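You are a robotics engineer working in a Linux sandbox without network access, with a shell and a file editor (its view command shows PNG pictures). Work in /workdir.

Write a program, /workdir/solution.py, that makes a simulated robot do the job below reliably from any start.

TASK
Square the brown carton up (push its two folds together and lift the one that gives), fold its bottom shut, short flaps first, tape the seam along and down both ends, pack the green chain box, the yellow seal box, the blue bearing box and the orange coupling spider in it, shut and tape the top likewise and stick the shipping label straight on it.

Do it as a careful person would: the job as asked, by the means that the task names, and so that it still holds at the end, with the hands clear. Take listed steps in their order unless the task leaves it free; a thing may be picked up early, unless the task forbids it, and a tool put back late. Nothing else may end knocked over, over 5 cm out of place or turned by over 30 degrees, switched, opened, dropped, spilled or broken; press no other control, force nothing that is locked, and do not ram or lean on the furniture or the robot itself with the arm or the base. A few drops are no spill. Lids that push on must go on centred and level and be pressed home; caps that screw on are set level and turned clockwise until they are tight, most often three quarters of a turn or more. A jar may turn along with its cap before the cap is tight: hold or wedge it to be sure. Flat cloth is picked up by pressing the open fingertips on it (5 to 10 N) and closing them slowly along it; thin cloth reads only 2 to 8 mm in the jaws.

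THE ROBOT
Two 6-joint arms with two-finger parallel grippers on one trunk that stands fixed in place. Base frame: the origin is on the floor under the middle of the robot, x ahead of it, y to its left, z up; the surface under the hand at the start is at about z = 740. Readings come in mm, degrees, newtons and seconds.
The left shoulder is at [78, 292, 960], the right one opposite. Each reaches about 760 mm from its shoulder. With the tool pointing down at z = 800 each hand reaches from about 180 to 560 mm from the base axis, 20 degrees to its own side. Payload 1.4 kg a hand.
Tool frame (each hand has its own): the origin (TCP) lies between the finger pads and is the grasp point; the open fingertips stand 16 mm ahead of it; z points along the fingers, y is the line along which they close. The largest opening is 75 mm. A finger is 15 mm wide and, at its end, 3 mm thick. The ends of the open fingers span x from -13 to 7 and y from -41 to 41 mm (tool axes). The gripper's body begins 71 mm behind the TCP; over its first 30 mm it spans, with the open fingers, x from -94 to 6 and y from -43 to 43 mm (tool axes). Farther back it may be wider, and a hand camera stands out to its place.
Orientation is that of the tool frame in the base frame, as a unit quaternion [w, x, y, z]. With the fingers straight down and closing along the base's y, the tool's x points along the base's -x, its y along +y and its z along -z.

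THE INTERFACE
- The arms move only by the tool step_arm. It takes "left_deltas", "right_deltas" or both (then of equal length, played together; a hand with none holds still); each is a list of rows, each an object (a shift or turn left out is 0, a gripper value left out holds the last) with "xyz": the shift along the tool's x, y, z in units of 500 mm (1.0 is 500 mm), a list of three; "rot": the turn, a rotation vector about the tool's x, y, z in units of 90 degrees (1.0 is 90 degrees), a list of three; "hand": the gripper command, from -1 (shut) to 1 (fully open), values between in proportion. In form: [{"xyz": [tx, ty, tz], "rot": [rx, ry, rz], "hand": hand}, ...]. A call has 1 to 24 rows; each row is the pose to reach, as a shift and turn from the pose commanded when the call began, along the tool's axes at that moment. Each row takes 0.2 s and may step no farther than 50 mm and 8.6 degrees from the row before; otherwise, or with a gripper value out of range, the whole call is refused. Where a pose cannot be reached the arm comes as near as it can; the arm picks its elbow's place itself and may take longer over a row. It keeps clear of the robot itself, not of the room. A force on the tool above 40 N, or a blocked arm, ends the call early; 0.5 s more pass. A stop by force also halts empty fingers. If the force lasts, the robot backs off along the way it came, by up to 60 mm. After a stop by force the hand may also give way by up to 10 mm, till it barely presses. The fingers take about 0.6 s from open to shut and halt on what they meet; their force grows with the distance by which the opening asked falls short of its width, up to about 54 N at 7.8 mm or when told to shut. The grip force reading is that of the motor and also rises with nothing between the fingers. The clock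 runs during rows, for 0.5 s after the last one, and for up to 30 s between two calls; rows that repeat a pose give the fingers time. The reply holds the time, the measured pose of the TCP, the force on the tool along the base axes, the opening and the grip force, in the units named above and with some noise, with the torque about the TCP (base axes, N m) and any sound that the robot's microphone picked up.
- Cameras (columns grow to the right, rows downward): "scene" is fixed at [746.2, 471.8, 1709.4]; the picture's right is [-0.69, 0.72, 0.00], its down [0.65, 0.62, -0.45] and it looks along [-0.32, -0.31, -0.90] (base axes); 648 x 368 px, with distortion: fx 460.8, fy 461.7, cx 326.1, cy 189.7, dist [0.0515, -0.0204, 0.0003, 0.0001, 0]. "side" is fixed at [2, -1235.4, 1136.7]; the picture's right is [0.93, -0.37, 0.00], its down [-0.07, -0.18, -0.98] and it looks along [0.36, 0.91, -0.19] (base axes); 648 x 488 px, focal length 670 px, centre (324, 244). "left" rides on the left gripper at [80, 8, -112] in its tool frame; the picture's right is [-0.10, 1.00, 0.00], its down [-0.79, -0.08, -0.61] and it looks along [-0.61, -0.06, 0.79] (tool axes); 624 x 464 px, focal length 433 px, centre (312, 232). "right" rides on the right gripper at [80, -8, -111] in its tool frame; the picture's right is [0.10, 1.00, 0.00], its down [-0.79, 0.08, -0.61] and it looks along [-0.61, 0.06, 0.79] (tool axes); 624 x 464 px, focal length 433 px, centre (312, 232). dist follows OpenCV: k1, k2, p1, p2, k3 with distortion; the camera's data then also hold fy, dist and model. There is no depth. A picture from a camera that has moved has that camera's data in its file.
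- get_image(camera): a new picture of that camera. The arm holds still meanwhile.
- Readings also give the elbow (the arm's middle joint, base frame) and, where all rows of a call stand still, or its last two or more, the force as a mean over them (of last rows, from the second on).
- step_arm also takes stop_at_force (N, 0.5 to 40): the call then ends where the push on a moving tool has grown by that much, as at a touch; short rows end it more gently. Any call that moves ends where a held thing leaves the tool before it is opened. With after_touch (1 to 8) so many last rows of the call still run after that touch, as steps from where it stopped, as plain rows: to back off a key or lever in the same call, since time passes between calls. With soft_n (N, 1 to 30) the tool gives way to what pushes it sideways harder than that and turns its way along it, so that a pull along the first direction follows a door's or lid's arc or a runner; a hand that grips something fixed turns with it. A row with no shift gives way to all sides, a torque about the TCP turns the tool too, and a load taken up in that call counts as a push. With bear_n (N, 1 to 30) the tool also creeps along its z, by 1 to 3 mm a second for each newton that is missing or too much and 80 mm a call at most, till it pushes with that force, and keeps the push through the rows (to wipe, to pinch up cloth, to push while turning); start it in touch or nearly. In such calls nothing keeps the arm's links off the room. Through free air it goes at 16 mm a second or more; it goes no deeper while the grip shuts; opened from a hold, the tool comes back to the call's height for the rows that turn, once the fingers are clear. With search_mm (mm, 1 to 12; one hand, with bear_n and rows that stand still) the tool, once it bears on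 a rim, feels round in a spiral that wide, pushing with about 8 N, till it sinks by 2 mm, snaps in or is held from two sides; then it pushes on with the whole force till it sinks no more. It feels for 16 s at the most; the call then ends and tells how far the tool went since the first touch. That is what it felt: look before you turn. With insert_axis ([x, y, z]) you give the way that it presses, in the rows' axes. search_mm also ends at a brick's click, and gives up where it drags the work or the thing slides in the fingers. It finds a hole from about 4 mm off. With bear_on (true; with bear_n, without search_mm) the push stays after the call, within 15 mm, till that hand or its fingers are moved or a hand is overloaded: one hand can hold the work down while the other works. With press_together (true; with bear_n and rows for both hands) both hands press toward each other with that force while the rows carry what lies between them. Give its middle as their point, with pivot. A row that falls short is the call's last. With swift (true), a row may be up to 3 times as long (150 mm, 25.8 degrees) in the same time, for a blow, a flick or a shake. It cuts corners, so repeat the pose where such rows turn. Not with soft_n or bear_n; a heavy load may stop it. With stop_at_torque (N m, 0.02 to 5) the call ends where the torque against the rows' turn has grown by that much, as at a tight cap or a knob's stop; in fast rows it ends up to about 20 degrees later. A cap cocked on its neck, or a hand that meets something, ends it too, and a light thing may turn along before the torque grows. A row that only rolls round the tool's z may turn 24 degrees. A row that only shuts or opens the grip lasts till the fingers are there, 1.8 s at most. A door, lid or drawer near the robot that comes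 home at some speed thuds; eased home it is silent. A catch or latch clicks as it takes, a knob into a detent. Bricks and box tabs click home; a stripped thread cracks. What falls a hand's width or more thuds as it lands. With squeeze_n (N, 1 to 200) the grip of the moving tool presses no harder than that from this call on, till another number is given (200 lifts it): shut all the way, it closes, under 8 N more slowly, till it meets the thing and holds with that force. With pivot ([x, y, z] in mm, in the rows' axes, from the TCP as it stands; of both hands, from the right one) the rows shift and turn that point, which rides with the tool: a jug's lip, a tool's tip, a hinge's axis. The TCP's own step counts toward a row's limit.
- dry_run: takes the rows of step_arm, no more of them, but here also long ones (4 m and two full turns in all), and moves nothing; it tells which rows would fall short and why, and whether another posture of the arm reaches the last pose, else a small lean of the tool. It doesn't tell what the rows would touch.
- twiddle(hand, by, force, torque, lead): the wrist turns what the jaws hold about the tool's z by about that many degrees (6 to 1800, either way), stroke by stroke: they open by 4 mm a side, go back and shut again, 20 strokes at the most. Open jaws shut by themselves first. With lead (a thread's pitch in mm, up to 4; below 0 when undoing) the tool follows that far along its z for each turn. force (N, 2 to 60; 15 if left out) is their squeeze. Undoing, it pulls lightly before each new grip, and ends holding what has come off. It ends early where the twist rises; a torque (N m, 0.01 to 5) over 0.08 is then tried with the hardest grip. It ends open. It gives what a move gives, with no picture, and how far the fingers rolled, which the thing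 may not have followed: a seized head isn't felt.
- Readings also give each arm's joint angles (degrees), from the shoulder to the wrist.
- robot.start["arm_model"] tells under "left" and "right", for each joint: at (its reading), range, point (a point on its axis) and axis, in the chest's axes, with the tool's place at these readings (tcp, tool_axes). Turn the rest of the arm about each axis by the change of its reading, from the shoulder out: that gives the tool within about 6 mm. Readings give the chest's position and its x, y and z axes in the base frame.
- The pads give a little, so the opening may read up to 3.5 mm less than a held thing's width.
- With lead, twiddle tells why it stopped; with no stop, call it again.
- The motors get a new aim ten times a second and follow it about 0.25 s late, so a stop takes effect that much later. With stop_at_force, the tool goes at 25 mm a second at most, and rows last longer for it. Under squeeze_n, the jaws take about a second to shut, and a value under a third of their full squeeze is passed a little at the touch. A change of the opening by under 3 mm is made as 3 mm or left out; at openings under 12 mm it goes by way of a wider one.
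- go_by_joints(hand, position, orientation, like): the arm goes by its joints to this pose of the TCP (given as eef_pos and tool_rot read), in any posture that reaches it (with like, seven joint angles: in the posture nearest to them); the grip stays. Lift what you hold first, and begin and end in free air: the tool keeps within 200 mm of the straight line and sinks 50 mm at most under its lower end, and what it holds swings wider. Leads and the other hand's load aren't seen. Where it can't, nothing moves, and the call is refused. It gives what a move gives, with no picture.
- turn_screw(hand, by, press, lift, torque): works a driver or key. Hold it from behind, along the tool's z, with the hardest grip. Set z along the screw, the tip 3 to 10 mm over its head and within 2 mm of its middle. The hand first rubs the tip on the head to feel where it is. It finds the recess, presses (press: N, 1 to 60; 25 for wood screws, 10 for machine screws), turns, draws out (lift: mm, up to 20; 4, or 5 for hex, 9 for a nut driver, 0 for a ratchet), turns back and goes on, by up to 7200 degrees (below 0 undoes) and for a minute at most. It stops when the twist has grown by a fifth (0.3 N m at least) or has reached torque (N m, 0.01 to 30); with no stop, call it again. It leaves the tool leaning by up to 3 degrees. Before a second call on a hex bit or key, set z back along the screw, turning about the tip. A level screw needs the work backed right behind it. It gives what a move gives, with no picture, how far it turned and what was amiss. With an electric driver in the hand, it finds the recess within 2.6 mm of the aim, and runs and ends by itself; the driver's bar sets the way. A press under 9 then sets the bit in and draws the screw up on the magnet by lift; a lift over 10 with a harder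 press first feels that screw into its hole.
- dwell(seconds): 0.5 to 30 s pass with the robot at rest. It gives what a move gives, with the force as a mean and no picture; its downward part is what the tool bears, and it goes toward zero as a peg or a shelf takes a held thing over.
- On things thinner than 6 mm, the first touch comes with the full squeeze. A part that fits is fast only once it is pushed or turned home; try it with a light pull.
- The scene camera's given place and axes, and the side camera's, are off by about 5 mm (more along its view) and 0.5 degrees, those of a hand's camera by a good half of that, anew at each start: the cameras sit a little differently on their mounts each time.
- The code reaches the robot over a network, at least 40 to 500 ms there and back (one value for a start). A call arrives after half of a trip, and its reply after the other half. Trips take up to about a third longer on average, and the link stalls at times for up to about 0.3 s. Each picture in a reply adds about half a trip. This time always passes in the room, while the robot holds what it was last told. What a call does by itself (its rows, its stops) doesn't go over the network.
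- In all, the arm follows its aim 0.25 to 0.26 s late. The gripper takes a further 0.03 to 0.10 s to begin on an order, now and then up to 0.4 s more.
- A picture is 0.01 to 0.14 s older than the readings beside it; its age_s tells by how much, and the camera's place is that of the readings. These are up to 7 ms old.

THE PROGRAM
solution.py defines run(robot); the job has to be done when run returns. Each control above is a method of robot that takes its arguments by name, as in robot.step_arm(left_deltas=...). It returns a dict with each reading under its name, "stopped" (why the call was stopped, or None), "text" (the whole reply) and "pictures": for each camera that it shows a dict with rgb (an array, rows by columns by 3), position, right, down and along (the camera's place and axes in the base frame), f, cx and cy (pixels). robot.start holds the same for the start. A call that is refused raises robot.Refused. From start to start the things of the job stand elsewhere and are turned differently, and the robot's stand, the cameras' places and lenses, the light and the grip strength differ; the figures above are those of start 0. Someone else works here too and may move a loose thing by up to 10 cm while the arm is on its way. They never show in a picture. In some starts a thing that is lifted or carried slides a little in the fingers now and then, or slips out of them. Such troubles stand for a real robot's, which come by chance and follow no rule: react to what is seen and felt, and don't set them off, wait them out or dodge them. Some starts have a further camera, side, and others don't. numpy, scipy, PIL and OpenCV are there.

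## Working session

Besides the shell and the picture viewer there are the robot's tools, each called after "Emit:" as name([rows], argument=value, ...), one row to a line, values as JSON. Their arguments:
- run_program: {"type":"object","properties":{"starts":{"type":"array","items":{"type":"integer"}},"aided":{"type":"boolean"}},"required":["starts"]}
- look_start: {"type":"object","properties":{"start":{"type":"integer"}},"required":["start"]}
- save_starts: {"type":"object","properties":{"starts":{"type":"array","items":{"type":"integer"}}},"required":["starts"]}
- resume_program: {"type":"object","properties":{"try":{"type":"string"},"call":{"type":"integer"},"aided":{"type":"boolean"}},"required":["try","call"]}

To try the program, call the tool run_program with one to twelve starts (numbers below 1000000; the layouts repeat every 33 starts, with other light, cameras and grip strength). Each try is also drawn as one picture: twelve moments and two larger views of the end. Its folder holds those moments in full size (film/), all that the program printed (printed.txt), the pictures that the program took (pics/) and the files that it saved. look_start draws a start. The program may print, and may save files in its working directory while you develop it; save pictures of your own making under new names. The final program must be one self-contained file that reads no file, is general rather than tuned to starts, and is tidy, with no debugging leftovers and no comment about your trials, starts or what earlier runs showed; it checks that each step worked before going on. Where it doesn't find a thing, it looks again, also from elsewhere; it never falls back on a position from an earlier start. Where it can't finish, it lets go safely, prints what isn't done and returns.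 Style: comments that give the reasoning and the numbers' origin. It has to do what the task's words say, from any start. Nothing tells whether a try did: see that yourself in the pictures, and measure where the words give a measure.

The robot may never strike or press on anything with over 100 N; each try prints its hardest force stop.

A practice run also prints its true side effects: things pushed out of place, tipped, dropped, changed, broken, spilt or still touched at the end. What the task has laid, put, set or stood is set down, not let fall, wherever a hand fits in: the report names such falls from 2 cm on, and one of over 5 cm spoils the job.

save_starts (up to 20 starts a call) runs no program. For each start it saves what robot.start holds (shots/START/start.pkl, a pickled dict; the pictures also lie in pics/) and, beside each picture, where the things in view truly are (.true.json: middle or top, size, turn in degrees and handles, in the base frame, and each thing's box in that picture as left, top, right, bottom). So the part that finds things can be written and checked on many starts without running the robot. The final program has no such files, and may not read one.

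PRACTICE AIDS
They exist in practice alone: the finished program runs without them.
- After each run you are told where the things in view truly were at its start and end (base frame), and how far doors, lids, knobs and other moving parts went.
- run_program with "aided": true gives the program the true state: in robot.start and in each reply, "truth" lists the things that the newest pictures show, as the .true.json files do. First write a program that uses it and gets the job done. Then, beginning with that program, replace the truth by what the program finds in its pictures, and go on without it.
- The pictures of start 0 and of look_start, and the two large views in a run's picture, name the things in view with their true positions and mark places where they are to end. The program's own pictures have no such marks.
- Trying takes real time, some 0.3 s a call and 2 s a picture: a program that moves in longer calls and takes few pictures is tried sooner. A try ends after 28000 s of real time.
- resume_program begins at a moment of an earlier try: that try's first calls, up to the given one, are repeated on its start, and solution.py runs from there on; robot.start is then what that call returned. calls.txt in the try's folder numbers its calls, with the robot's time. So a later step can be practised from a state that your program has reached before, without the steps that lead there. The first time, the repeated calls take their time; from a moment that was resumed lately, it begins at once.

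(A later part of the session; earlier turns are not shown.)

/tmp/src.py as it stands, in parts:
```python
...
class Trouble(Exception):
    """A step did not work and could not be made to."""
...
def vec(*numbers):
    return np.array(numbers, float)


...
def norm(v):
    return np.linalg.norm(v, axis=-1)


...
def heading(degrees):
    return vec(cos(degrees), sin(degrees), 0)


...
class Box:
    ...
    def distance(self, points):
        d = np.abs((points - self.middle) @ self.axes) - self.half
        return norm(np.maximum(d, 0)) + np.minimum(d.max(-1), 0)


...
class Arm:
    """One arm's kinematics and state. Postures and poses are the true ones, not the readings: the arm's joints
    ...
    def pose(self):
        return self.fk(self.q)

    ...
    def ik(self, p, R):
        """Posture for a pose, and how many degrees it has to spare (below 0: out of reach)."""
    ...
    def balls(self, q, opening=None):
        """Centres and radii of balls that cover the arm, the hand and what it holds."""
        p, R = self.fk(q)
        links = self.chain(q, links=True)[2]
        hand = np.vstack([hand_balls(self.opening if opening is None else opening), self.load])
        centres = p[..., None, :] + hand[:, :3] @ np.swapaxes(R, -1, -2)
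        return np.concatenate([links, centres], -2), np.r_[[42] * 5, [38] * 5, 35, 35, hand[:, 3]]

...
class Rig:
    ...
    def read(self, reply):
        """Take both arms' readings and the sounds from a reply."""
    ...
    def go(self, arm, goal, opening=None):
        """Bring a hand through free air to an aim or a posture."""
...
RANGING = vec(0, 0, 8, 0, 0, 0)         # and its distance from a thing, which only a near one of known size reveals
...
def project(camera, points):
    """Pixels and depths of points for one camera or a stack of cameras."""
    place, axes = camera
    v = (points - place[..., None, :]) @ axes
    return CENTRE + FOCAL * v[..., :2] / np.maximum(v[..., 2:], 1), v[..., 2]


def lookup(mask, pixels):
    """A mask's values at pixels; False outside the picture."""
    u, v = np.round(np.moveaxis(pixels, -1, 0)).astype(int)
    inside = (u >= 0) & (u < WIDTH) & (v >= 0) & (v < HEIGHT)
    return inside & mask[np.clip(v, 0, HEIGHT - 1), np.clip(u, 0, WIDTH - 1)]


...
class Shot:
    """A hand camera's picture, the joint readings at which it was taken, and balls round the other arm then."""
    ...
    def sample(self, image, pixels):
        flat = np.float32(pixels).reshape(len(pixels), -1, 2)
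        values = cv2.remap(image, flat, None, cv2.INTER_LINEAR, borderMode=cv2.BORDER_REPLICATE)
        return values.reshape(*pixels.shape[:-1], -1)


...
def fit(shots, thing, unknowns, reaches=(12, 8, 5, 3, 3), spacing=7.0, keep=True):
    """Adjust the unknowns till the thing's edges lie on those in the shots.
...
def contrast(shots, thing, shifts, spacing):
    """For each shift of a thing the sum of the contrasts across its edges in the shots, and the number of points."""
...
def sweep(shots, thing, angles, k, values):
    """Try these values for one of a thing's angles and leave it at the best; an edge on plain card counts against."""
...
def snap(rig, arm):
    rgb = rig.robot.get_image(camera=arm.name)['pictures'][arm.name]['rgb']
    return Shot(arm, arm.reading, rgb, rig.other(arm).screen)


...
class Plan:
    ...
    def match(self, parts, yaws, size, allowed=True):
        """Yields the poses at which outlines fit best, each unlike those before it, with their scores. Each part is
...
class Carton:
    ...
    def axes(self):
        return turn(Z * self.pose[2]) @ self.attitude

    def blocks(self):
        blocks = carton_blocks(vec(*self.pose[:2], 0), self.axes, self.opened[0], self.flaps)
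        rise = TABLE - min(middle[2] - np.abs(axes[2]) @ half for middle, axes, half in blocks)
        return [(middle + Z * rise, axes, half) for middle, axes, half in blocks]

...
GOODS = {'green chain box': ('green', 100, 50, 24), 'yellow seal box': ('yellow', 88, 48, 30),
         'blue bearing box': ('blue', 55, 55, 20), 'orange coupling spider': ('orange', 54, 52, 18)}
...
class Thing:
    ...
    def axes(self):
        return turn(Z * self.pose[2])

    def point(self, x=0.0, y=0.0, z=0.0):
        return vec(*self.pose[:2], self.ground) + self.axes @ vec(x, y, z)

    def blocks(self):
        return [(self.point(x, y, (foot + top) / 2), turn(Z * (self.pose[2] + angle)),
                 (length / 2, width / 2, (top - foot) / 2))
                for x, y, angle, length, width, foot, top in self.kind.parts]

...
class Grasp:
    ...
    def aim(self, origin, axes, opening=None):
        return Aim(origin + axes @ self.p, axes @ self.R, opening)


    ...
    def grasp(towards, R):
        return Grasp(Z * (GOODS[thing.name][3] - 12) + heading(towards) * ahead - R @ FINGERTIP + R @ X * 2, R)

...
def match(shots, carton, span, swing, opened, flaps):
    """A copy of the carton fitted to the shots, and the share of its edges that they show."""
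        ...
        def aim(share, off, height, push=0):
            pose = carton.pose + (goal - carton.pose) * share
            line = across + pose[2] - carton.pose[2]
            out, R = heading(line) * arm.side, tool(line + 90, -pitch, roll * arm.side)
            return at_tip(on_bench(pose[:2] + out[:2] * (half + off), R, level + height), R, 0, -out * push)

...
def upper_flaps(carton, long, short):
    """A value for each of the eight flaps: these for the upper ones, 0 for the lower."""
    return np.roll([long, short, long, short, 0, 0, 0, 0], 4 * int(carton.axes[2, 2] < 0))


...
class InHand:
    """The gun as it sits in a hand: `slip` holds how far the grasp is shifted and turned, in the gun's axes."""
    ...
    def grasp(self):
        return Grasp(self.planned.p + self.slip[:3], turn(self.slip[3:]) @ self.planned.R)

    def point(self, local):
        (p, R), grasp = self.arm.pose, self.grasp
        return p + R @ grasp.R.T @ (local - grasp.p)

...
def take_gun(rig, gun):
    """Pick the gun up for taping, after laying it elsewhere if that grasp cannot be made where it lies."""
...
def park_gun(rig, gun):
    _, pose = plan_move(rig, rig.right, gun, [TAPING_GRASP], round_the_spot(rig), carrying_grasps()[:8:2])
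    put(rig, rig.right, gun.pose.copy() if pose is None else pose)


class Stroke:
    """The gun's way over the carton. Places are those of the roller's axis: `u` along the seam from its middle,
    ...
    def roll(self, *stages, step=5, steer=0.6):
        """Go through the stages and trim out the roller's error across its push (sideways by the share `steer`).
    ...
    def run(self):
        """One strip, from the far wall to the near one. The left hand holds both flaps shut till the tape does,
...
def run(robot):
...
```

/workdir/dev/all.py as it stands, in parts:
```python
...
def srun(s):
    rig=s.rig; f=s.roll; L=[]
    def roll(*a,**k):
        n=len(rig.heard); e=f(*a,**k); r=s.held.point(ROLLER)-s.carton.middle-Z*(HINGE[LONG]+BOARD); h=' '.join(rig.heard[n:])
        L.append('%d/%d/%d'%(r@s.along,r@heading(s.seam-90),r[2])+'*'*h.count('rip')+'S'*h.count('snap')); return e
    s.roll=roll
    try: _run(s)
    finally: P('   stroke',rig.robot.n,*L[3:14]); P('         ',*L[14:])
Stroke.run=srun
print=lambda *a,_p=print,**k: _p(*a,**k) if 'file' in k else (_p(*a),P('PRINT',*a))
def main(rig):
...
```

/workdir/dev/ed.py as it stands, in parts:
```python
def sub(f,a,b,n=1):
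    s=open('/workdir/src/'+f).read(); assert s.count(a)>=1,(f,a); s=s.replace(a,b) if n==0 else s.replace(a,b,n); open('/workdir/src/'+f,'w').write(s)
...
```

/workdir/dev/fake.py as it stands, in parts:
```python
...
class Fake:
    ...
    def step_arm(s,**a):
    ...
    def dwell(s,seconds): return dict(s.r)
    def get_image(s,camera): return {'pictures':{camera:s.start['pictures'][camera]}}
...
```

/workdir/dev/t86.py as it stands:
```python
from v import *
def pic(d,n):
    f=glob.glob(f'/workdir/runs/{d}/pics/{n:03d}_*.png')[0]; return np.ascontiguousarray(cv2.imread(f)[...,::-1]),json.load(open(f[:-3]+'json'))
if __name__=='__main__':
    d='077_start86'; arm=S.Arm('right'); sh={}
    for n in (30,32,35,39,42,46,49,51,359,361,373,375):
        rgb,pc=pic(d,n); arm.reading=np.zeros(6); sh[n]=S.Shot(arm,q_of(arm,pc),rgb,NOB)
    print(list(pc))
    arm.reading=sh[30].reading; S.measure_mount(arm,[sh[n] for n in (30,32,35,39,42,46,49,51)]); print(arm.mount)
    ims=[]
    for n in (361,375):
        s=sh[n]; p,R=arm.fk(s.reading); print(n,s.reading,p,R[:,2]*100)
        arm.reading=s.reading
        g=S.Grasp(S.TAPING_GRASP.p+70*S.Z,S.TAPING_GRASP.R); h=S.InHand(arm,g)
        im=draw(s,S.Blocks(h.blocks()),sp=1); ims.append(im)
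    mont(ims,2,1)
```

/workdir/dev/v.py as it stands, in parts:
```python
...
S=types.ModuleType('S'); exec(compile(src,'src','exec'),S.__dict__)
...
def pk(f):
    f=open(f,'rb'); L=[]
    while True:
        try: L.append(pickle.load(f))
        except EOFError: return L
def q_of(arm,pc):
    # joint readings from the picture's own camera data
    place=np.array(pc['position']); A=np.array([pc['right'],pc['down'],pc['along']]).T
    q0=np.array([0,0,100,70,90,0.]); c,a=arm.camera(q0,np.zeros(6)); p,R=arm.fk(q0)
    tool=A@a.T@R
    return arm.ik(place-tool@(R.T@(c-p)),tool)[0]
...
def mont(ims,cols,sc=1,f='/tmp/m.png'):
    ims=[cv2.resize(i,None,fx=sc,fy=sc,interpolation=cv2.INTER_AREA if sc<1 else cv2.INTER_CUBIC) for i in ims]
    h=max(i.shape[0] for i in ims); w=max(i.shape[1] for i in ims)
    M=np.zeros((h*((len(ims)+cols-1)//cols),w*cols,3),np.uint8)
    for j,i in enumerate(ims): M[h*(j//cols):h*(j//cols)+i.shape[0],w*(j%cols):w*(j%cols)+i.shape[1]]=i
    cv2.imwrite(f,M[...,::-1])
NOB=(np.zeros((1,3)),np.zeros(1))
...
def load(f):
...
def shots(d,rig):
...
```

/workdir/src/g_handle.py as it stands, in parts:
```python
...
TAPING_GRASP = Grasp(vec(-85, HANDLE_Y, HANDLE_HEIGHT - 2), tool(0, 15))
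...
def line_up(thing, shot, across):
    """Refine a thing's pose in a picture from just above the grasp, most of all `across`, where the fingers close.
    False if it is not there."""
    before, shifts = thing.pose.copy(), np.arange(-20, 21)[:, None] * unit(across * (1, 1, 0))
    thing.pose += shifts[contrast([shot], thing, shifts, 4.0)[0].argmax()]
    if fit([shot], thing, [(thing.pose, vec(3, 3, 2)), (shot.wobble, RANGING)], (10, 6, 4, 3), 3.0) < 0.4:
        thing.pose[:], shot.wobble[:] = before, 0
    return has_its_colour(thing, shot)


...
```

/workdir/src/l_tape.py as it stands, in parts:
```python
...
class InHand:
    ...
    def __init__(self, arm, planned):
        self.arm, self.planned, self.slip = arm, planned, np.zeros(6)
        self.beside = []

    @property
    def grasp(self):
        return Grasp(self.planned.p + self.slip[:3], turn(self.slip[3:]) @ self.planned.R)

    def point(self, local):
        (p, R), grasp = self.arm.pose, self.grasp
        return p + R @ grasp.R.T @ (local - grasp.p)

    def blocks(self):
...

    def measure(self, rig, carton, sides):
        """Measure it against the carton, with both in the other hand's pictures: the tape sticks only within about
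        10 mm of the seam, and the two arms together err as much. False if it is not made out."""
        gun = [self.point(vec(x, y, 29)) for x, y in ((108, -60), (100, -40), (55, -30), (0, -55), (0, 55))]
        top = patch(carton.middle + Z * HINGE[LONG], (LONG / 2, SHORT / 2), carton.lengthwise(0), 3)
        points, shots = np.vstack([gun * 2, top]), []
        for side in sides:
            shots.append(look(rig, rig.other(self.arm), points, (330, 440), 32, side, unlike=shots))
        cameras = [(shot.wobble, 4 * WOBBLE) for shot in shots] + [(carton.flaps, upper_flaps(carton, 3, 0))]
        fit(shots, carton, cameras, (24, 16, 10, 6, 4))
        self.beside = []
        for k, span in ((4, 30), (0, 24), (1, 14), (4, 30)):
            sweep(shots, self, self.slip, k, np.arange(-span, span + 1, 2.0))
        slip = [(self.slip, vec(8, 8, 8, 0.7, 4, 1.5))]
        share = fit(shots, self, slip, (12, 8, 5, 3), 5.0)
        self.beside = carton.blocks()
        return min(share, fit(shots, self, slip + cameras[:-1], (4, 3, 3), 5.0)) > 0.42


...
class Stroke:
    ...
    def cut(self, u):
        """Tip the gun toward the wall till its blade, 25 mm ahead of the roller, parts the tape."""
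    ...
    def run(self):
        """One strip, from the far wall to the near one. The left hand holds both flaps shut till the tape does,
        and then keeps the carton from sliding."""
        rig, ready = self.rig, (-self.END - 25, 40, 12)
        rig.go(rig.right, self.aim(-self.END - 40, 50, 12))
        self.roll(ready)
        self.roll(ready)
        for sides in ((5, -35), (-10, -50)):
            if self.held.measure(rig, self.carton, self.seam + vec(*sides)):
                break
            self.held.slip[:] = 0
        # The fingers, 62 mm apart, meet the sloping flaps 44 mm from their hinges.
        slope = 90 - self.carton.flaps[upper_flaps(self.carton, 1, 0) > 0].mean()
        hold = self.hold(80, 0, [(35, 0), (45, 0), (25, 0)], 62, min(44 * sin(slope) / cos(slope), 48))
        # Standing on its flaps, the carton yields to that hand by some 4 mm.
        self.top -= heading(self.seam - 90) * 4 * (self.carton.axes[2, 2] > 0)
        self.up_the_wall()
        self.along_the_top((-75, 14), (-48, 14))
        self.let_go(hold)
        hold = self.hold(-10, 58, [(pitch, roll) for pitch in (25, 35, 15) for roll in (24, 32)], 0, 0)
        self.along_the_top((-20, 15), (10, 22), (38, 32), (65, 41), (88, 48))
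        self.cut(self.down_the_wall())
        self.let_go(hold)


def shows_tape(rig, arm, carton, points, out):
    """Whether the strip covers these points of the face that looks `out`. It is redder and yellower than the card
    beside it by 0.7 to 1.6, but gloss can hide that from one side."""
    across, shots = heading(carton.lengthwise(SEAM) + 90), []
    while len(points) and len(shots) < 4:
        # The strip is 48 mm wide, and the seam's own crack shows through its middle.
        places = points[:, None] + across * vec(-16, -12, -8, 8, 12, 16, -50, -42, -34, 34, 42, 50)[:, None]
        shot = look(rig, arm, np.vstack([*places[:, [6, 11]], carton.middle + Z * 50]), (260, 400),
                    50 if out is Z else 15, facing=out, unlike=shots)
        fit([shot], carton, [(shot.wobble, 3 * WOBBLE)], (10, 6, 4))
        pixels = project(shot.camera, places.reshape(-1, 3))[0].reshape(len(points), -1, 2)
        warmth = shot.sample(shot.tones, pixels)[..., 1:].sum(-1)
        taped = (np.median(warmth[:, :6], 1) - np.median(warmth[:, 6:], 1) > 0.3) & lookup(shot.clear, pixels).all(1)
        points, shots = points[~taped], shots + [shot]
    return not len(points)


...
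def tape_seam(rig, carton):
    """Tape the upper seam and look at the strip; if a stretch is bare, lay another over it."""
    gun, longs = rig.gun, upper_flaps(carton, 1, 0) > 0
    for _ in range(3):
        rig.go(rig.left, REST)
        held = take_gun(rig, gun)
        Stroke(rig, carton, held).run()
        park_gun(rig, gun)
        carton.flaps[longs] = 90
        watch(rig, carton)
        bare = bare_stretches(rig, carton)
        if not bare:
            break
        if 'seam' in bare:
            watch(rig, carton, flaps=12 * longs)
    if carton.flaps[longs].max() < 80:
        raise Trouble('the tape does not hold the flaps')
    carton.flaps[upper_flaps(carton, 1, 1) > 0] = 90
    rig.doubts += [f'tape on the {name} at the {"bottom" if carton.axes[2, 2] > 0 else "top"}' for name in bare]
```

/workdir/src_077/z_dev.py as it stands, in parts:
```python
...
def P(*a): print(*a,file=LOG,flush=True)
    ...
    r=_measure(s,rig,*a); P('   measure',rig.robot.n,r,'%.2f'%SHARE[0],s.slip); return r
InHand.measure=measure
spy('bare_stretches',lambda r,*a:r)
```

```bash
cd /workdir/dev && cat > tmeas.py <<'E'
from v import *
import re
from scipy.optimize import least_squares
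def variant(self,shots,carton,kind):
    self.slip[:]=0; self.beside=[]
    if kind=='A':
        for k, span in ((4, 30), (0, 24), (1, 14), (4, 30)): S.sweep(shots, self, self.slip, k, np.arange(-span, span + 1, 2.0))
    if kind in 'DE':
        self.slip[4]=1.3
        shifts=np.mgrid[-12:13:2,-12:13:2,-12:13:2].reshape(3,-1).T; axes=self.arm.pose[1]@self.grasp.R.T
        self.slip[:3]-=shifts[S.contrast(shots,self,shifts@axes.T,5.0)[0].argmax()]
    slip=[(self.slip,S.vec(8,8,8,.7,4 if kind in 'AD' else 1.5,1.5))]
    share=S.fit(shots,self,slip,(12,8,5,3) if kind in 'AC' else (6,4,3),5.0)
    self.beside=carton.blocks()
    return share,S.fit(shots,self,slip+[(s.wobble,4*S.WOBBLE) for s in shots],(4,3,3),5.0)
rows=[]
for d in [os.path.basename(d) for d in sorted(glob.glob('/workdir/runs/07[36]_*'))]:
    raw={r[0]:r for r in pk(f'/workdir/runs/{d}/shots.pkl')}; step=None
    for l in open(f'/workdir/runs/{d}/log.txt'):
        if l.startswith('##'): step=int(l.split()[1]); first=True
        if 'stroke' in l or 'PRINT' in l: first=False
        m=re.match(r'\s+measure (\d+) (\w+)',l)
        if m and first:
            rig=load(f'{d}/k{step}'); ns=[n for n in raw if n<=int(m.group(1))][-2:]; arm=rig.right; c=rig.carton
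            sh=[S.Shot(rig.left,raw[n][2],cv2.imdecode(raw[n][3],1),[p[:26] for p in raw[n][4]]) for n in ns]
            held=S.InHand(arm,S.TAPING_GRASP); st=S.Stroke(rig,c,held); a=st.aim(-st.END-25,40,12)
            arm.reading=least_squares(lambda q:(arm.balls(q,22)[0][:26]-sh[-1].hiding[0]).ravel(),arm.ik(a.p,a.R)[0]).x-arm.offset
            S.fit(sh,c,[(s.wobble,4*S.WOBBLE) for s in sh]+[(c.flaps,S.upper_flaps(c,3,0))],(24,16,10,6,4)); w=[s.wobble.copy() for s in sh]; row=[]
            for kind in 'ACDE':
                for s,k in zip(sh,w): s.wobble[:]=k
                held.slip[:]=0; r0=held.point(S.ROLLER); a,b=variant(held,sh,c,kind); r=held.point(S.ROLLER)-r0
                row+=[100*a,100*b,r@st.along,r@S.heading(st.seam-90),r[2]]
            rows.append(row); R=np.reshape(row,(4,5))
            if np.ptp(R[:,2:],axis=0).max()>4: print(d[4:],m.group(1),m.group(2)[0],*[np.round(x).astype(int) for x in R],flush=True)
A=np.array(rows).reshape(-1,4,5); print(len(A)); print(A.mean(0)); print(A.std(0)); print((A[:,:,0]>42).mean(0)*100)
E
time OMP_NUM_THREADS=1 timeout 570 python3 tmeas.py
```

```text
start35 271 T [47 68  1 -3  2] [46 68  3  2  6] [53 70 -1 -4  1] [53 70 -1 -4  1]
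start40 310 T [54 68  1  0 -6] [55 74  1  1 -3] [52 69 -6  2 -9] [ 52  69  -6   0 -10]
start42 314 F [ 45  68  -3 -14  -4] [50 75  1 -4  0] [43 68  2 -4  0] [43 68  2 -4  0]
start42 318 F [ 44  67   0 -11   0] [54 71  1 -3  0] [52 71  1 -3  0] [52 71  1 -3  0]
start44 609 T [48 72  9  9  9] [53 74  1  0  1] [54 74  1  0  1] [53 74  1  0  1]
start47 302 T [ 50  66 -11  -5  -8] [47 64 -9 -4 -6] [ 49  64 -13  -6 -10] [ 49  65 -13  -5 -10]
start47 665 F [40 65 -4  2 -2] [57 77 -3  7 -1] [50 75 -4  4 -3] [51 75 -4  4 -3]
start49 339 F [ 43  61  -7 -15  -6] [40 63 -1 -1 -1] [39 64 -3 -1 -3] [39 64 -3 -1 -3]
start49 634 T [45 63 -3 13 -3] [47 64 -3  5 -3] [47 63 -3  5 -3] [46 63 -3  5 -3]
start50 605 F [ 38  65  -4 -18  -6] [ 39  69   0 -14  -1] [ 49  69  -6 -16  -8] [ 49  69  -6 -16  -8]
start50 609 F [ 45  61   1 -15   1] [45 64  2 -9  2] [ 58  72  -2 -16  -3] [ 58  72  -2 -16  -3]
start34 568 F [43 56 -2 -2  0] [41 57 -6 -3  0] [ 44  56 -13  -5  -4] [ 43  56 -13  -6  -4]
start34 572 F [ 36  50  -3 -13   2] [60 60 -2  3  2] [61 58 -1  3  3] [61 58 -1  3  3]
start52 294 F [ 42  68  -2 -14  -2] [55 74  1 -2 -1] [47 73 -1 -6 -1] [48 73 -1 -6 -2]
start52 298 T [56 76  3 -5  1] [52 73  3  0  1] [55 75  1 -5 -1] [56 75  1 -5 -1]
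start58 269 T [56 69  2  2  2] [56 70  1  1  2] [ 58  72 -12  -4 -10] [ 58  72 -12  -4 -10]
start58 688 T [53 75 -2 -4  2] [53 70 -1  1  2] [ 49  66 -15  -4 -11] [ 49  66 -15  -4 -11]
start61 322 F [ 38  59  -2 -20   4] [51 68 -3 -5  2] [54 69 -3 -5  2] [52 69 -3 -6  2]
start63 274 T [60 79 -1 -5  2] [56 78 -1 -1  1] [52 76 -2 -5 -1] [51 76 -2 -6 -1]
start64 598 T [59 75  0 -4  1] [58 74  0 -4  1] [ 51  71 -14 -10 -11] [ 52  71 -14 -10 -11]
start65 594 F [ 42  66 -11 -19 -23] [41 71  2 -3  1] [53 79 -3 -9 -3] [53 80 -3 -9 -2]
start65 598 T [ 48  70  -3 -18  -4] [43 67  3 -1  2] [ 47  67  -3 -10  -4] [ 48  66  -3 -11  -5]
50
[[52.5 70.1 -1.9 -5.  -1.2]
 [53.2 71.2 -1.1 -2.3 -0.2]
 [54.  71.2 -3.3 -3.8 -2.2]
 [54.  71.2 -3.3 -3.9 -2.3]]
[[9.  7.2 3.3 7.2 5.2]
 [7.6 5.9 2.6 4.6 3.1]
 [7.5 6.1 3.9 4.8 4.4]
 [7.5 6.2 4.  4.8 4.4]]
[86. 88. 96. 96.]
real	4m27.755s
user	4m25.007s
sys	0m4.266s
```

```bash
cd /workdir && cat dev/ed.py dev/build.sh dev/sum.sh && python3 - <<'E'
import sys; sys.path.insert(0,'dev')
from ed import *
sub('g_handle','''    if fit([shot], thing, [(thing.pose, vec(3, 3, 2)), (shot.wobble, RANGING)], (10, 6, 4, 3), 3.0) < 0.4:
''','''    # Too little of the gun is in such a picture to tell its distance.
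    ranging = RANGING * (thing.name in GOODS)
    if fit([shot], thing, [(thing.pose, vec(3, 3, 2)), (shot.wobble, ranging)], (10, 6, 4, 3), 3.0) < 0.4:
''')
sub('l_tape','''        return p + R @ grasp.R.T @ (local - grasp.p)
''','''        return p + (local - grasp.p) @ grasp.R @ R.T
''')
sub('l_tape','''    def measure(self, rig, carton, sides):
''','''    def sits_well(self, rig):
        """Find the grasp's shift from the roll's rims, 54 and 38 mm in radius, in the holding hand's own picture.
        False if the gun has slid so far that the fingers, which overlap its handle by 33 mm, may lose it."""
        shot, spokes = snap(rig, self.arm), vec(*map(heading, range(130, 231, 5)))
        shifts = np.mgrid[-24:25, -6:7:1.5, -16:37].reshape(3, -1).T

        def tones(radius):
            pixels = project(shot.camera, self.point(spokes * radius + Z * 52 - shifts[:, None]))[0]
            return shot.sample(shot.soft, pixels) * lookup(shot.clear, pixels)[..., None]

        steps = sum(np.sqrt(norm(tones(radius + 0.8) - tones(radius - 0.8))) for radius in (54, 38.2))
        self.slip[:3] += shifts[steps.sum(1).argmax()]
        self.arm.grasp = self.grasp
        return norm(self.slip[:3]) < 13

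    def measure(self, rig, carton, sides):
''')
sub('l_tape','''        self.beside = []
        for k, span in ((4, 30), (0, 24), (1, 14), (4, 30)):
            sweep(shots, self, self.slip, k, np.arange(-span, span + 1, 2.0))
        slip = [(self.slip, vec(8, 8, 8, 0.7, 4, 1.5))]
        share = fit(shots, self, slip, (12, 8, 5, 3), 5.0)
        self.beside = carton.blocks()
        return min(share, fit(shots, self, slip + cameras[:-1], (4, 3, 3), 5.0)) > 0.42
''','''        self.beside, before, slip = [], self.slip.copy(), [(self.slip, vec(8, 8, 8, 0.7, 4, 1.5))]
        share = fit(shots, self, slip, (12, 8, 5, 3), 5.0)
        self.beside = carton.blocks()
        if min(share, fit(shots, self, slip + cameras[:-1], (4, 3, 3), 5.0)) > 0.4:
            return True
        self.slip[:] = before
        return False
''')
sub('l_tape','''        rig.go(rig.right, self.aim(-self.END - 40, 50, 12))
        self.roll(ready)
''','''        self.roll(ready)
''')
sub('l_tape','''                break
            self.held.slip[:] = 0
''','''                break
''')
sub('l_tape','''def shows_tape(''','''def bring_gun(rig, carton):
    """Carry the gun to where its stroke begins. If it has slid in the fingers by then, lay it down and take it anew."""
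    for _ in range(4):
        stroke = Stroke(rig, carton, take_gun(rig, rig.gun))
        rig.go(rig.right, stroke.aim(-Stroke.END - 40, 50, 12))
        if stroke.held.sits_well(rig):
            return stroke
        print('Trying again: the tape gun slid in the fingers.')
        park_gun(rig, rig.gun)
    raise Trouble('the tape gun does not stay in the fingers')


def shows_tape(''')
sub('l_tape','''    gun, longs = rig.gun, upper_flaps(carton, 1, 0) > 0
''','''    longs = upper_flaps(carton, 1, 0) > 0
''')
sub('l_tape','''        held = take_gun(rig, gun)
        Stroke(rig, carton, held).run()
        park_gun(rig, gun)
''','''        bring_gun(rig, carton).run()
        park_gun(rig, rig.gun)
''')
E
grep -n 'sweep(' src/*.py; cat src/m_pack.py
```

```text
def sub(f,a,b,n=1):
    s=open('/workdir/src/'+f).read(); assert s.count(a)>=1,(f,a); s=s.replace(a,b) if n==0 else s.replace(a,b,n); open('/workdir/src/'+f,'w').write(s)
def cut(f,a,b,new):
    """replace from the start of a up to the start of b (b None: the end)"""
    s=open('/workdir/src/'+f).read(); i=s.index(a); j=len(s) if b is None else s.index(b,i); open('/workdir/src/'+f,'w').write(s[:i]+new+s[j:])
#!/bin/bash
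# dev/build.sh [dev file]  -> solution.py ; without argument builds the final program
cd /workdir
if [ -n "$1" ]; then cat src/[a-y]_*.py src/z_dev.py "$@" > solution.py; else cat src/[a-y]_*.py > solution.py; fi
python3 -m py_compile solution.py
#!/bin/bash
# short summary of the last run (or run $1): steps reached, prints, stops, end
n=${1:-$(basename $(ls -d /workdir/runs/* | tail -1) | cut -c1-3)}
for d in /workdir/runs/${n}_*; do echo "== $(basename $d) $(grep MARK $d/log.txt | awk '{printf "%s:%s ",$2,$3}') $(grep MARK $d/log.txt | tail -1 | cut -d' ' -f4-)"; grep '^ !\|PRINT\|DONE\|Error\|Trouble\|Slipped\|Refused\|bare_str.*\[.[a-z]' $d/log.txt | grep -v 'fold_.*held thing left' | sed 's/main\///g; s/attempt\///; s/stopped in row//; s/the force on the tool passed its limit/F/; s/{.*//' | cut -c1-${2:-140} | tail -${3:-12}; done
src/d_eyes.py:224:def sweep(shots, thing, angles, k, values):
src/h_carton.py:18:        sweep(shots, seen, seen.flaps, k, np.arange(0, 110, 2.5))
src/l_tape.py:40:            sweep(shots, self, self.slip, k, np.arange(-span, span + 1, 2.0))
src/n_label.py:64:                sweep(shots[-1:], self, self.slip, k, self.slip[k] + np.arange(-span, span + 1, 2.0))


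# -------------------------------------------------------------------------------------------------------------- packing

# The hand, 190 mm long and 125 wide, fits into the carton only at its middle, and its wrist motor clears the flaps
# only while the fingers are rolled away from the robot. So the first good is pushed aside, and the others are
# stacked beside it, out of the short flaps' sweep. Each berth is the height of what the good lies on, the hand's
# lean and roll, the fingertips' place along the carton, and how far from its middle the good is held.
BERTHS = dict(zip(GOODS, ((0, 12, 12, 21, 0), (0, 15, 14, 27, 20), (30, 6, 14, 11, 9), (50, 0, 14, 1, 0))))
FLOOR, RIM = TABLE + 2 * BOARD + 1, TABLE + BOARD + 2 * HINGE[LONG] + FLAP


def packing_heading(rig):
    """The carton's heading for packing: nearly square to the left arm, so that its wrist motor points across."""
    return bearing(rig.bench.spot - rig.left.base) + 81


def in_carton(rig, carton, ahead, outward, z, lean, roll, opening=None):
    """An aim for the fingertips, from the open carton's middle: along it, and away from the left arm."""
    towards = carton.lengthwise(packing_heading(rig))
    tip = vec(*carton.pose[:2], z) + heading(towards) * ahead + heading(towards - 90) * outward
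    return at_tip(tip, tool(towards, lean, -roll), opening)


def packing_grasps(good):
    """Grasps that leave a good nearly level in its berth, the best first."""
    _, lean, _, _, ahead = BERTHS[good.name]
    return good_grasps(good, [lean + more for more in (0, -5, 5, -10, 10, -15, -20)], [0], ahead)


def look_in(rig, carton, wanted=None):
    """Measure the open carton from above. Returns for each good that shows in it how far outward it reaches.
    For a good that is `wanted` it looks up to three times, as a wall or gloss can hide it."""
    towards, shots, found = carton.lengthwise(packing_heading(rig)), [], {}
    while not shots or wanted and wanted.name not in found and len(shots) < 3:
        shot = look(rig, rig.left, patch(carton.middle + Z * 80, (LONG / 2, SHORT / 2), towards, 3), (230, 320),
                    66 if shots else 77, unlike=shots)
        shots.append(shot)
        share, seen = match([shot], carton, 24, 9, 0, upper_flaps(carton, 1.5, 1.5))
        if share > 0.5:
            vars(carton).update(vars(seen))
        else:
            watch(rig, carton, flaps=upper_flaps(carton, 3, 3))
            rig.go(rig.right, REST)
        plan = Plan(carton.pose[:2] - 130, carton.pose[:2] + 130, 3.0)
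        ahead, inward = np.moveaxis((plan.xy - carton.pose[:2]) @ turn(Z * towards)[:2, :2], -1, 0)
        inside = rectangle(LONG - 10, SHORT - 10)(ahead, inward)
        for name, (colour, _, _, height) in GOODS.items():
            good = Thing(name, FLOOR + BERTHS[name][0])
            cells = plan.share([shot], good.ground + height, COLOURS[colour]) * inside > 0
            # 40 cells are a quarter of the smallest good. One whose colour is washed out is known by its outline.
            if cells.sum() > 40:
                found[name] = np.percentile(-inward[cells], 95)
            elif wanted and wanted.name == name and good.locate([shot], plan, np.hypot(ahead, inward) < 60):
                found[name] = SHORT / 4
    return found


def stow(rig, carton, good):
    """Lower the held good into its berth. Rolled with the hand, it comes down on its edge."""
    arm, (base, lean, roll, ahead, _) = rig.left, BERTHS[good.name]
    _, _, width, height = GOODS[good.name]
    rest = FLOOR + base + (height - 12) * cos(roll) + width / 2 * sin(roll)
    above, clear, low, at = (in_carton(rig, carton, ahead, 70 * sin(roll), z, lean, roll)
                             for z in (RIM + 50, rest + 40, rest + 15, rest - 2))
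    rig.go(arm, above)
    rig.settle({arm: above}, 2.0, 2)
    rig.move({arm: low}, 12)
    rig.settle({arm: low}, 2.0, 2)
    rig.move({arm: at}, 4, hold=1)
    rig.release(arm)
    rig.grip(arm, good.kind.width + 10, squeeze_n=200)
    rig.move({arm: [Aim(at.p - at.R[:, 2] * 16, at.R), clear, above]}, 12)


def push_aside(rig, carton, good):
    """Push the first good against the near wall with the shut fingertips."""
    arm, (_, lean, _, ahead, _) = rig.left, BERTHS[good.name]
    way = [in_carton(rig, carton, ahead, outward, z, lean, roll, 0) for outward, z, roll in (
        (30, RIM + 30, 20), (35, FLOOR + 60, 22), (57, FLOOR + 36, 26), (57, FLOOR + 14, 26), (18, FLOOR + 14, 15),
        (-21, FLOOR + 14, 4), (-8, FLOOR + 20, 6), (10, FLOOR + 60, 12), (15, RIM + 30, 14))]
    rig.go(arm, way[0])
    rig.move({arm: way[1:3]}, 12)
    rig.settle({arm: way[2]}, 2.0, 2)
    rig.move({arm: way[3:6]}, 7, hold=2)
    rig.move({arm: way[6:]}, 12)


def carry_in(rig, carton, good):
    """Bring a good into the carton, by way of another place if it cannot be gripped as its berth needs."""
    arm, keep_off = rig.left, [Box(carton.middle, (190, 190, 100))]
    for _ in range(8):
        grasps = [grasp for grasp in packing_grasps(good) if ease(rig, arm, good, good.pose[None], grasp)[0] > 6]
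        try:
            if not grasps:
                set_aside(rig, arm, good, good_grasps(good), keep_off, packing_grasps(good)[:6], packing_grasps(good))
            elif pick(rig, arm, good, grasps[0]):
                return stow(rig, carton, good)
        except Slipped as trouble:
            print(f'Trying again: {trouble}.')
            rig.shift({arm: Z * max(40, RIM + 40 - arm.tip[2])}, 12)
            if norm(good.pose[:2] - carton.pose[:2]) < 110 and good.name in look_in(rig, carton, good):
                return None
            find(rig, arm, good)
    raise Trouble(f'the {good.name} could not be packed')


def pack(rig, carton):
    """Pack the goods in the task's order, looking into the carton after each."""
    turn_to(rig, carton, packing_heading(rig))
    rig.go(rig.right, REST)
    look_in(rig, carton)
    for good in [thing for thing in rig.things if thing.name in GOODS]:
        carry_in(rig, carton, good)
        rig.things.remove(good)
        found = look_in(rig, carton, good)
        if good.name not in found:
            rig.doubts.append(f'the {good.name} in the carton')
        for _ in range(3):
            if good.name == next(iter(BERTHS)) and found.get(good.name, 0) > -12:
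                push_aside(rig, carton, good)
                found = {good.name: -50, **look_in(rig, carton)}Traceback (most recent call last):
  File "<stdin>", line 3, in <module>
  File "/workdir/dev/ed.py", line 2, in sub
    s=open('/workdir/src/'+f).read(); assert s.count(a)>=1,(f,a); s=s.replace(a,b) if n==0 else s.replace(a,b,n); open('/workdir/src/'+f,'w').write(s)
      ~~~~^^^^^^^^^^^^^^^^^^^
FileNotFoundError: [Errno 2] No such file or directory: '/workdir/src/g_handle'
```

```bash
cd /workdir && python3 - <<'E'
import sys; sys.path.insert(0,'dev')
from ed import *
sub('g_handle.py','''    if fit([shot], thing, [(thing.pose, vec(3, 3, 2)), (shot.wobble, RANGING)], (10, 6, 4, 3), 3.0) < 0.4:
''','''    # Too little of the gun is in such a picture to tell its distance.
    ranging = RANGING * (thing.name in GOODS)
    if fit([shot], thing, [(thing.pose, vec(3, 3, 2)), (shot.wobble, ranging)], (10, 6, 4, 3), 3.0) < 0.4:
''')
sub('l_tape.py','''        return p + R @ grasp.R.T @ (local - grasp.p)
''','''        return p + (local - grasp.p) @ grasp.R @ R.T
''')
sub('l_tape.py','''    def measure(self, rig, carton, sides):
''','''    def sits_well(self, rig):
        """Find the grasp's shift from the roll's rims, 54 and 38 mm in radius, in the holding hand's own picture.
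        False if the gun has slid so far that the fingers, which overlap its handle by 33 mm, may lose it."""
        shot, spokes = snap(rig, self.arm), vec(*map(heading, range(130, 231, 5)))
        shifts = np.mgrid[-24:25, -6:7:1.5, -16:37].reshape(3, -1).T

        def tones(radius):
            pixels = project(shot.camera, self.point(spokes * radius + Z * 52 - shifts[:, None]))[0]
            return shot.sample(shot.soft, pixels), lookup(shot.clear, pixels)

        rims = [(*tones(radius - 0.8), *tones(radius + 0.8)) for radius in (54, 38.2)]
        scores = sum(np.sqrt(norm(outer - inner)) * seen for inner, seen, outer, _ in rims).sum(1)
        self.slip[:3] += shifts[scores.argmax()]
        self.arm.grasp = self.grasp
        return norm(self.slip[:3]) < 13

    def measure(self, rig, carton, sides):
''')
sub('l_tape.py','''        self.beside = []
        for k, span in ((4, 30), (0, 24), (1, 14), (4, 30)):
            sweep(shots, self, self.slip, k, np.arange(-span, span + 1, 2.0))
        slip = [(self.slip, vec(8, 8, 8, 0.7, 4, 1.5))]
        share = fit(shots, self, slip, (12, 8, 5, 3), 5.0)
        self.beside = carton.blocks()
        return min(share, fit(shots, self, slip + cameras[:-1], (4, 3, 3), 5.0)) > 0.42
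''','''        self.beside, before, slip = [], self.slip.copy(), [(self.slip, vec(8, 8, 8, 0.7, 4, 1.5))]
        share = fit(shots, self, slip, (12, 8, 5, 3), 5.0)
        self.beside = carton.blocks()
        if min(share, fit(shots, self, slip + cameras[:-1], (4, 3, 3), 5.0)) > 0.4:
            return True
        self.slip[:] = before
        return False
''')
sub('l_tape.py','''        rig.go(rig.right, self.aim(-self.END - 40, 50, 12))
        self.roll(ready)
''','''        self.roll(ready)
''')
sub('l_tape.py','''                break
            self.held.slip[:] = 0
''','''                break
''')
sub('l_tape.py','''def shows_tape(''','''def bring_gun(rig, carton):
    """Carry the gun to where its stroke begins. If it has slid in the fingers by then, lay it down and take it anew."""
    for _ in range(4):
        stroke = Stroke(rig, carton, take_gun(rig, rig.gun))
        rig.go(rig.right, stroke.aim(-Stroke.END - 40, 50, 12))
        if stroke.held.sits_well(rig):
            return stroke
        print('Trying again: the tape gun slid in the fingers.')
        park_gun(rig, rig.gun)
    raise Trouble('the tape gun does not stay in the fingers')


def shows_tape(''')
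sub('l_tape.py','''    gun, longs = rig.gun, upper_flaps(carton, 1, 0) > 0
''','''    longs = upper_flaps(carton, 1, 0) > 0
''')
sub('l_tape.py','''        held = take_gun(rig, gun)
        Stroke(rig, carton, held).run()
        park_gun(rig, gun)
''','''        bring_gun(rig, carton).run()
        park_gun(rig, rig.gun)
''')
sub('z_dev.py','''InHand.measure=measure
''','''InHand.measure=measure
_sw=InHand.sits_well
def sw(s,rig):
    r=_sw(s,rig); P('   sits',rig.robot.n,r,s.slip[:3]); return r
InHand.sits_well=sw
''')
sub('z_dev.py','''    finally: P('   stroke',rig.robot.n,*L[3:14]); P('         ',*L[14:])
''','''    finally: P('   stroke',rig.robot.n,*L[3:14]); P('         ',*L[14:])
    g=rig.right.grasp; InHand(rig.right,TAPING_GRASP).sits_well(rig); rig.right.grasp=g
''')
E
cd dev; cat > tsits.py <<'E'
from t86 import *
import time
arm=S.Arm('right'); arm.mount[:3]=5.5,0.6,-0.5
for d,n in (('080_start86',381),('078_start86',384),('079_start86',391)):
    rgb,pc=pic(d,n); arm.reading=np.zeros(6); s=S.Shot(arm,q_of(arm,pc),rgb,NOB); arm.reading=s.reading
    h=S.InHand(arm,S.TAPING_GRASP); S.snap=lambda *a:s; t=time.time(); print(h.sits_well(None),h.slip,time.time()-t)
E
python3 tsits.py; cd ..; dev/build.sh dev/all.py
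```

```text
True [ 4.  0. -2.  0.  0.  0.] 0.33416104316711426
False [ 7.  -1.5 36.   0.   0.   0. ] 0.2624638080596924
False [ 7.  -1.5 36.   0.   0.   0. ] 0.2719252109527588
Traceback (most recent call last):
  File "<stdin>", line 82, in <module>
  File "/workdir/dev/ed.py", line 2, in sub
    s=open('/workdir/src/'+f).read(); assert s.count(a)>=1,(f,a); s=s.replace(a,b) if n==0 else s.replace(a,b,n); open('/workdir/src/'+f,'w').write(s)
                                             ^^^^^^^^^^^^^
AssertionError: ('z_dev.py', "    finally: P('   stroke',rig.robot.n,*L[3:14]); P('         ',*L[14:])\n")
```

```bash
cd /workdir && python3 - <<'E'
import sys; sys.path.insert(0,'dev')
from ed import *
cut('l_tape.py','''        shifts = np.mgrid[-24:25''','''        self.arm.grasp = self.grasp''','''        shifts, total, count = np.mgrid[-24:25, -6:7:1.5, -16:37].reshape(3, -1).T, 0, 4
        for radius in (54, 38.2):
            inner, outer = (project(shot.camera, self.point(spokes * (radius + off) + Z * 52 - shifts[:, None]))[0]
                            for off in (-0.8, 0.8))
            seen = lookup(shot.clear, inner)
            total += (np.sqrt(norm(shot.sample(shot.soft, outer) - shot.sample(shot.soft, inner))) * seen).sum(1)
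            count += seen.sum(1)
        self.slip[:3] += shifts[np.argmax(total / count)]
''')
s=open('dev/all.py').read(); a="*L[14:])\n"; print(a in s)
if a in s: open('dev/all.py','w').write(s.replace(a,a+"    g=rig.right.grasp; InHand(rig.right,TAPING_GRASP).sits_well(rig); rig.right.grasp=g\n"))
E
grep -n 'sits' src/z_dev.py dev/all.py; cd dev; cat > tsits.py <<'E'
from t86 import *
import time
def show(h,shot):
    im=shot.rgb.copy()
    for r in (54,38.2):
        for u,v in S.project(shot.camera,np.array([h.point(S.heading(a)*r+52*S.Z) for a in range(90,271,4)]))[0]: cv2.circle(im,(int(round(u)),int(round(v))),1,(0,255,255),-1)
    return im[:230]
if __name__=='__main__':
  arm=S.Arm('right'); arm.mount[:3]=5.5,0.6,-0.5; ims=[]
  for d,n in (('080_start86',381),('078_start86',384)):
    rgb,pc=pic(d,n); arm.reading=np.zeros(6); s=S.Shot(arm,q_of(arm,pc),rgb,NOB); arm.reading=s.reading
    h=S.InHand(arm,S.TAPING_GRASP); S.snap=lambda *a:s; t=time.time(); print(h.sits_well(None),h.slip,time.time()-t); ims.append(show(h,s))
  mont(ims,2)
E
python3 tsits.py; cd ..; dev/build.sh dev/all.py
```

```text
True
src/z_dev.py:92:_sw=InHand.sits_well
src/z_dev.py:94:    r=_sw(s,rig); P('   sits',rig.robot.n,r,s.slip[:3]); return r
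src/z_dev.py:95:InHand.sits_well=sw
dev/all.py:19:    g=rig.right.grasp; InHand(rig.right,TAPING_GRASP).sits_well(rig); rig.right.grasp=g
True [ 4.  0. -2.  0.  0.  0.] 0.32034778594970703
False [ 7.  -1.5 36.   0.   0.   0. ] 0.23651790618896484
```

View /tmp/m.png

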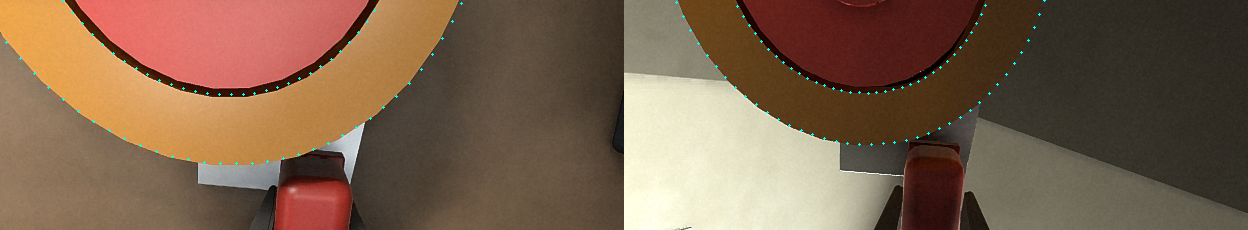

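```bash
cd /workdir && cat > solution.py <<'E'
import numpy as np
from scipy.spatial.transform import Rotation
def show(r):
    print({k[6:]:r[k] for k in r if k in('right_eef_pos','right_force','right_torque','right_grip_width')}, r.get('stopped'), r.get('heard'),[(t['centre'],t['tilt'],t['handles']) for t in r.get('truth',[]) if 'gun' in t['name']])
def run(robot):
    s=robot.start; w,x,y,z=s['right_tool_rot']; R=Rotation.from_quat([x,y,z,w]).as_matrix(); show(s)
    for _ in range(3):
        show(robot.step_arm(right_deltas=[{'xyz':(np.array([0,0,15.*k])@R/500).tolist()} for k in range(1,5)]))
    show(robot.dwell(seconds=5)); show(robot.get_image(camera='right'))
E
```

```text
(no output)
```

Emit:
resume_program(try="077_start86", call=335, aided=true)

```text
start 86: the program ran to its end; ended at 704 s after 5 calls; force stops 0; side effects: sp gun is still touched; picture: runs/081_start86/film.png
truly, at the start (base frame, mm): brown carton middle [402.0, 56.0, 742.0], turned -90.0 degrees; green chain box middle [406.0, 277.0, 752.0], turned 93.0 degrees; brown carton inside top [357.0, 56.0, 818.0], turned -90.0 degrees; yellow seal box middle [306.0, 366.0, 755.0], turned -10.0 degrees; blue bearing box middle [563.0, 230.0, 750.0], turned 64.0 degrees; orange coupling spider middle [249.0, 227.0, 749.0], turned 38.0 degrees; shipping label middle [481.0, -442.0, 815.0], turned -112.0 degrees; brown carton back bottom flap middle [313.0, -94.0, 751.0], turned to 0.0 degrees (shut 90.0, open 0.0); brown carton front bottom flap middle [313.0, 56.0, 742.0], turned to 0.0 degrees (shut 90.0, open 0.0); brown carton right bottom flap middle [317.0, -124.0, 744.0], turned to -0.0 degrees (shut 90.0, open 0.0); brown carton left bottom flap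 middle [317.0, 86.0, 748.0], turned to 0.0 degrees (shut 90.0, open 0.0); brown carton back wall middle [402.0, -94.0, 751.0], turned to 178.0 degrees (shut 90.0, open 0.0); brown carton left wall middle [402.0, 86.0, 748.0], turned to 2.0 degrees (shut 90.0, open 0.0); brown carton back top flap middle [490.0, -94.0, 751.0], turned to 0.0 degrees (shut 90.0, open 0.0); brown carton front top flap middle [491.0, 56.0, 742.0], turned to 0.0 degrees (shut 90.0, open 0.0); brown carton left top flap middle [487.0, 86.0, 748.0], turned to 0.0 degrees (shut 90.0, open 0.0)
truly, at the end (base frame, mm): brown carton middle [405.0, -52.0, 866.0], turned -22.0 degrees; green chain box middle [422.0, 402.0, 752.0], turned 165.0 degrees; yellow seal box middle [256.0, 464.0, 755.0], turned 90.0 degrees; blue bearing box middle [597.0, 387.0, 750.0], turned 76.0 degrees; orange coupling spider middle [332.0, 430.0, 749.0], turned -135.0 degrees; shipping label middle [481.0, -442.0, 815.0], turned -112.0 degrees; red tape gun middle [330.0, -422.0, 940.0], turned 60.0 degrees; label feeder middle [505.0, -452.0, 777.0], turned -112.0 degrees
truly, parts that move: brown carton back bottom flap turns from 90 (shut) to 0 (open) degrees: 0 at the start, 0 to 0 on the way, 0 at the end; brown carton front bottom flap turns from 90 (shut) to 0 (open) degrees: 0 at the start, 0 to 0 on the way, 0 at the end; brown carton right bottom flap turns from 90 (shut) to 0 (open) degrees: -0 at the start, -0 to -0 on the way, -0 at the end; brown carton left bottom flap turns from 90 (shut) to 0 (open) degrees: 0 at the start, 0 to 0 on the way, 0 at the end; brown carton back wall turns from 90 (shut) to 0 (open) degrees: 178 at the start, 178 to 178 on the way, 178 at the end; brown carton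 left wall turns from 90 (shut) to 0 (open) degrees: 2 at the start, 2 to 2 on the way, 2 at the end; brown carton back top flap turns from 90 (shut) to 0 (open) degrees: 0 at the start, 0 to 0 on the way, 0 at the end; brown carton front top flap turns from 90 (shut) to 0 (open) degrees: 0 at the start, 0 to 1.1 on the way, 1.1 at the end
{'eef_pos': [320.9, -457.0, 763.8], 'force': [-1.4, 0.5, 2.3], 'torque': [-0.13, 0.1, -0.08], 'grip_width': 21.8} None None [([331.0, -414.0, 769.0], 0, [[300.0, -503.0, 769.0]])]
{'eef_pos': [318.0, -460.7, 818.3], 'force': [0.2, -0.9, -4.5], 'torque': [-0.29, 0.01, 0.0], 'grip_width': 21.8} None None [([328.0, -418.0, 820.0], 2, [[297.0, -508.0, 824.0]])]
{'eef_pos': [321.3, -461.3, 880.1], 'force': [-0.1, -0.1, -5.1], 'torque': [-0.3, 0.06, 0.0], 'grip_width': 21.8} None None [([330.0, -421.0, 881.0], 2, [[299.0, -510.0, 885.0]])]
{'eef_pos': [321.4, -463.2, 938.4], 'force': [-0.1, 0.8, -5.0], 'torque': [-0.24, 0.01, -0.04], 'grip_width': 21.8} None None [([330.0, -422.0, 940.0], 2, [[299.0, -512.0, 943.0]])]
{'eef_pos': [321.7, -462.9, 938.6], 'force': [0.6, -0.4, -4.2], 'torque': [-0.29, 0.05, 0.01], 'grip_width': 21.8} None None [([330.0, -422.0, 940.0], 2, [[299.0, -512.0, 944.0]])]
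{} None None [([330.0, -422.0, 940.0], 2, [[299.0, -512.0, 944.0]])]
```

```bash
cd /workdir && cat > solution.py <<'E'
def show(r):
    print({k[6:]:r[k] for k in r if k in('right_eef_pos','right_tool_rot','right_joint angles','right_force','right_torque','right_grip_width')}, r.get('stopped'), r.get('heard'),[(t['centre'],t['tilt'],t['handles']) for t in r.get('truth',[]) if 'gun' in t['name']])
def run(robot):
    show(robot.start); print([k for k in robot.start if not k.startswith(('left_','right_'))])
    for c in ('right','scene','side'): r=robot.get_image(camera=c)
E
```

```text
(no output)
```

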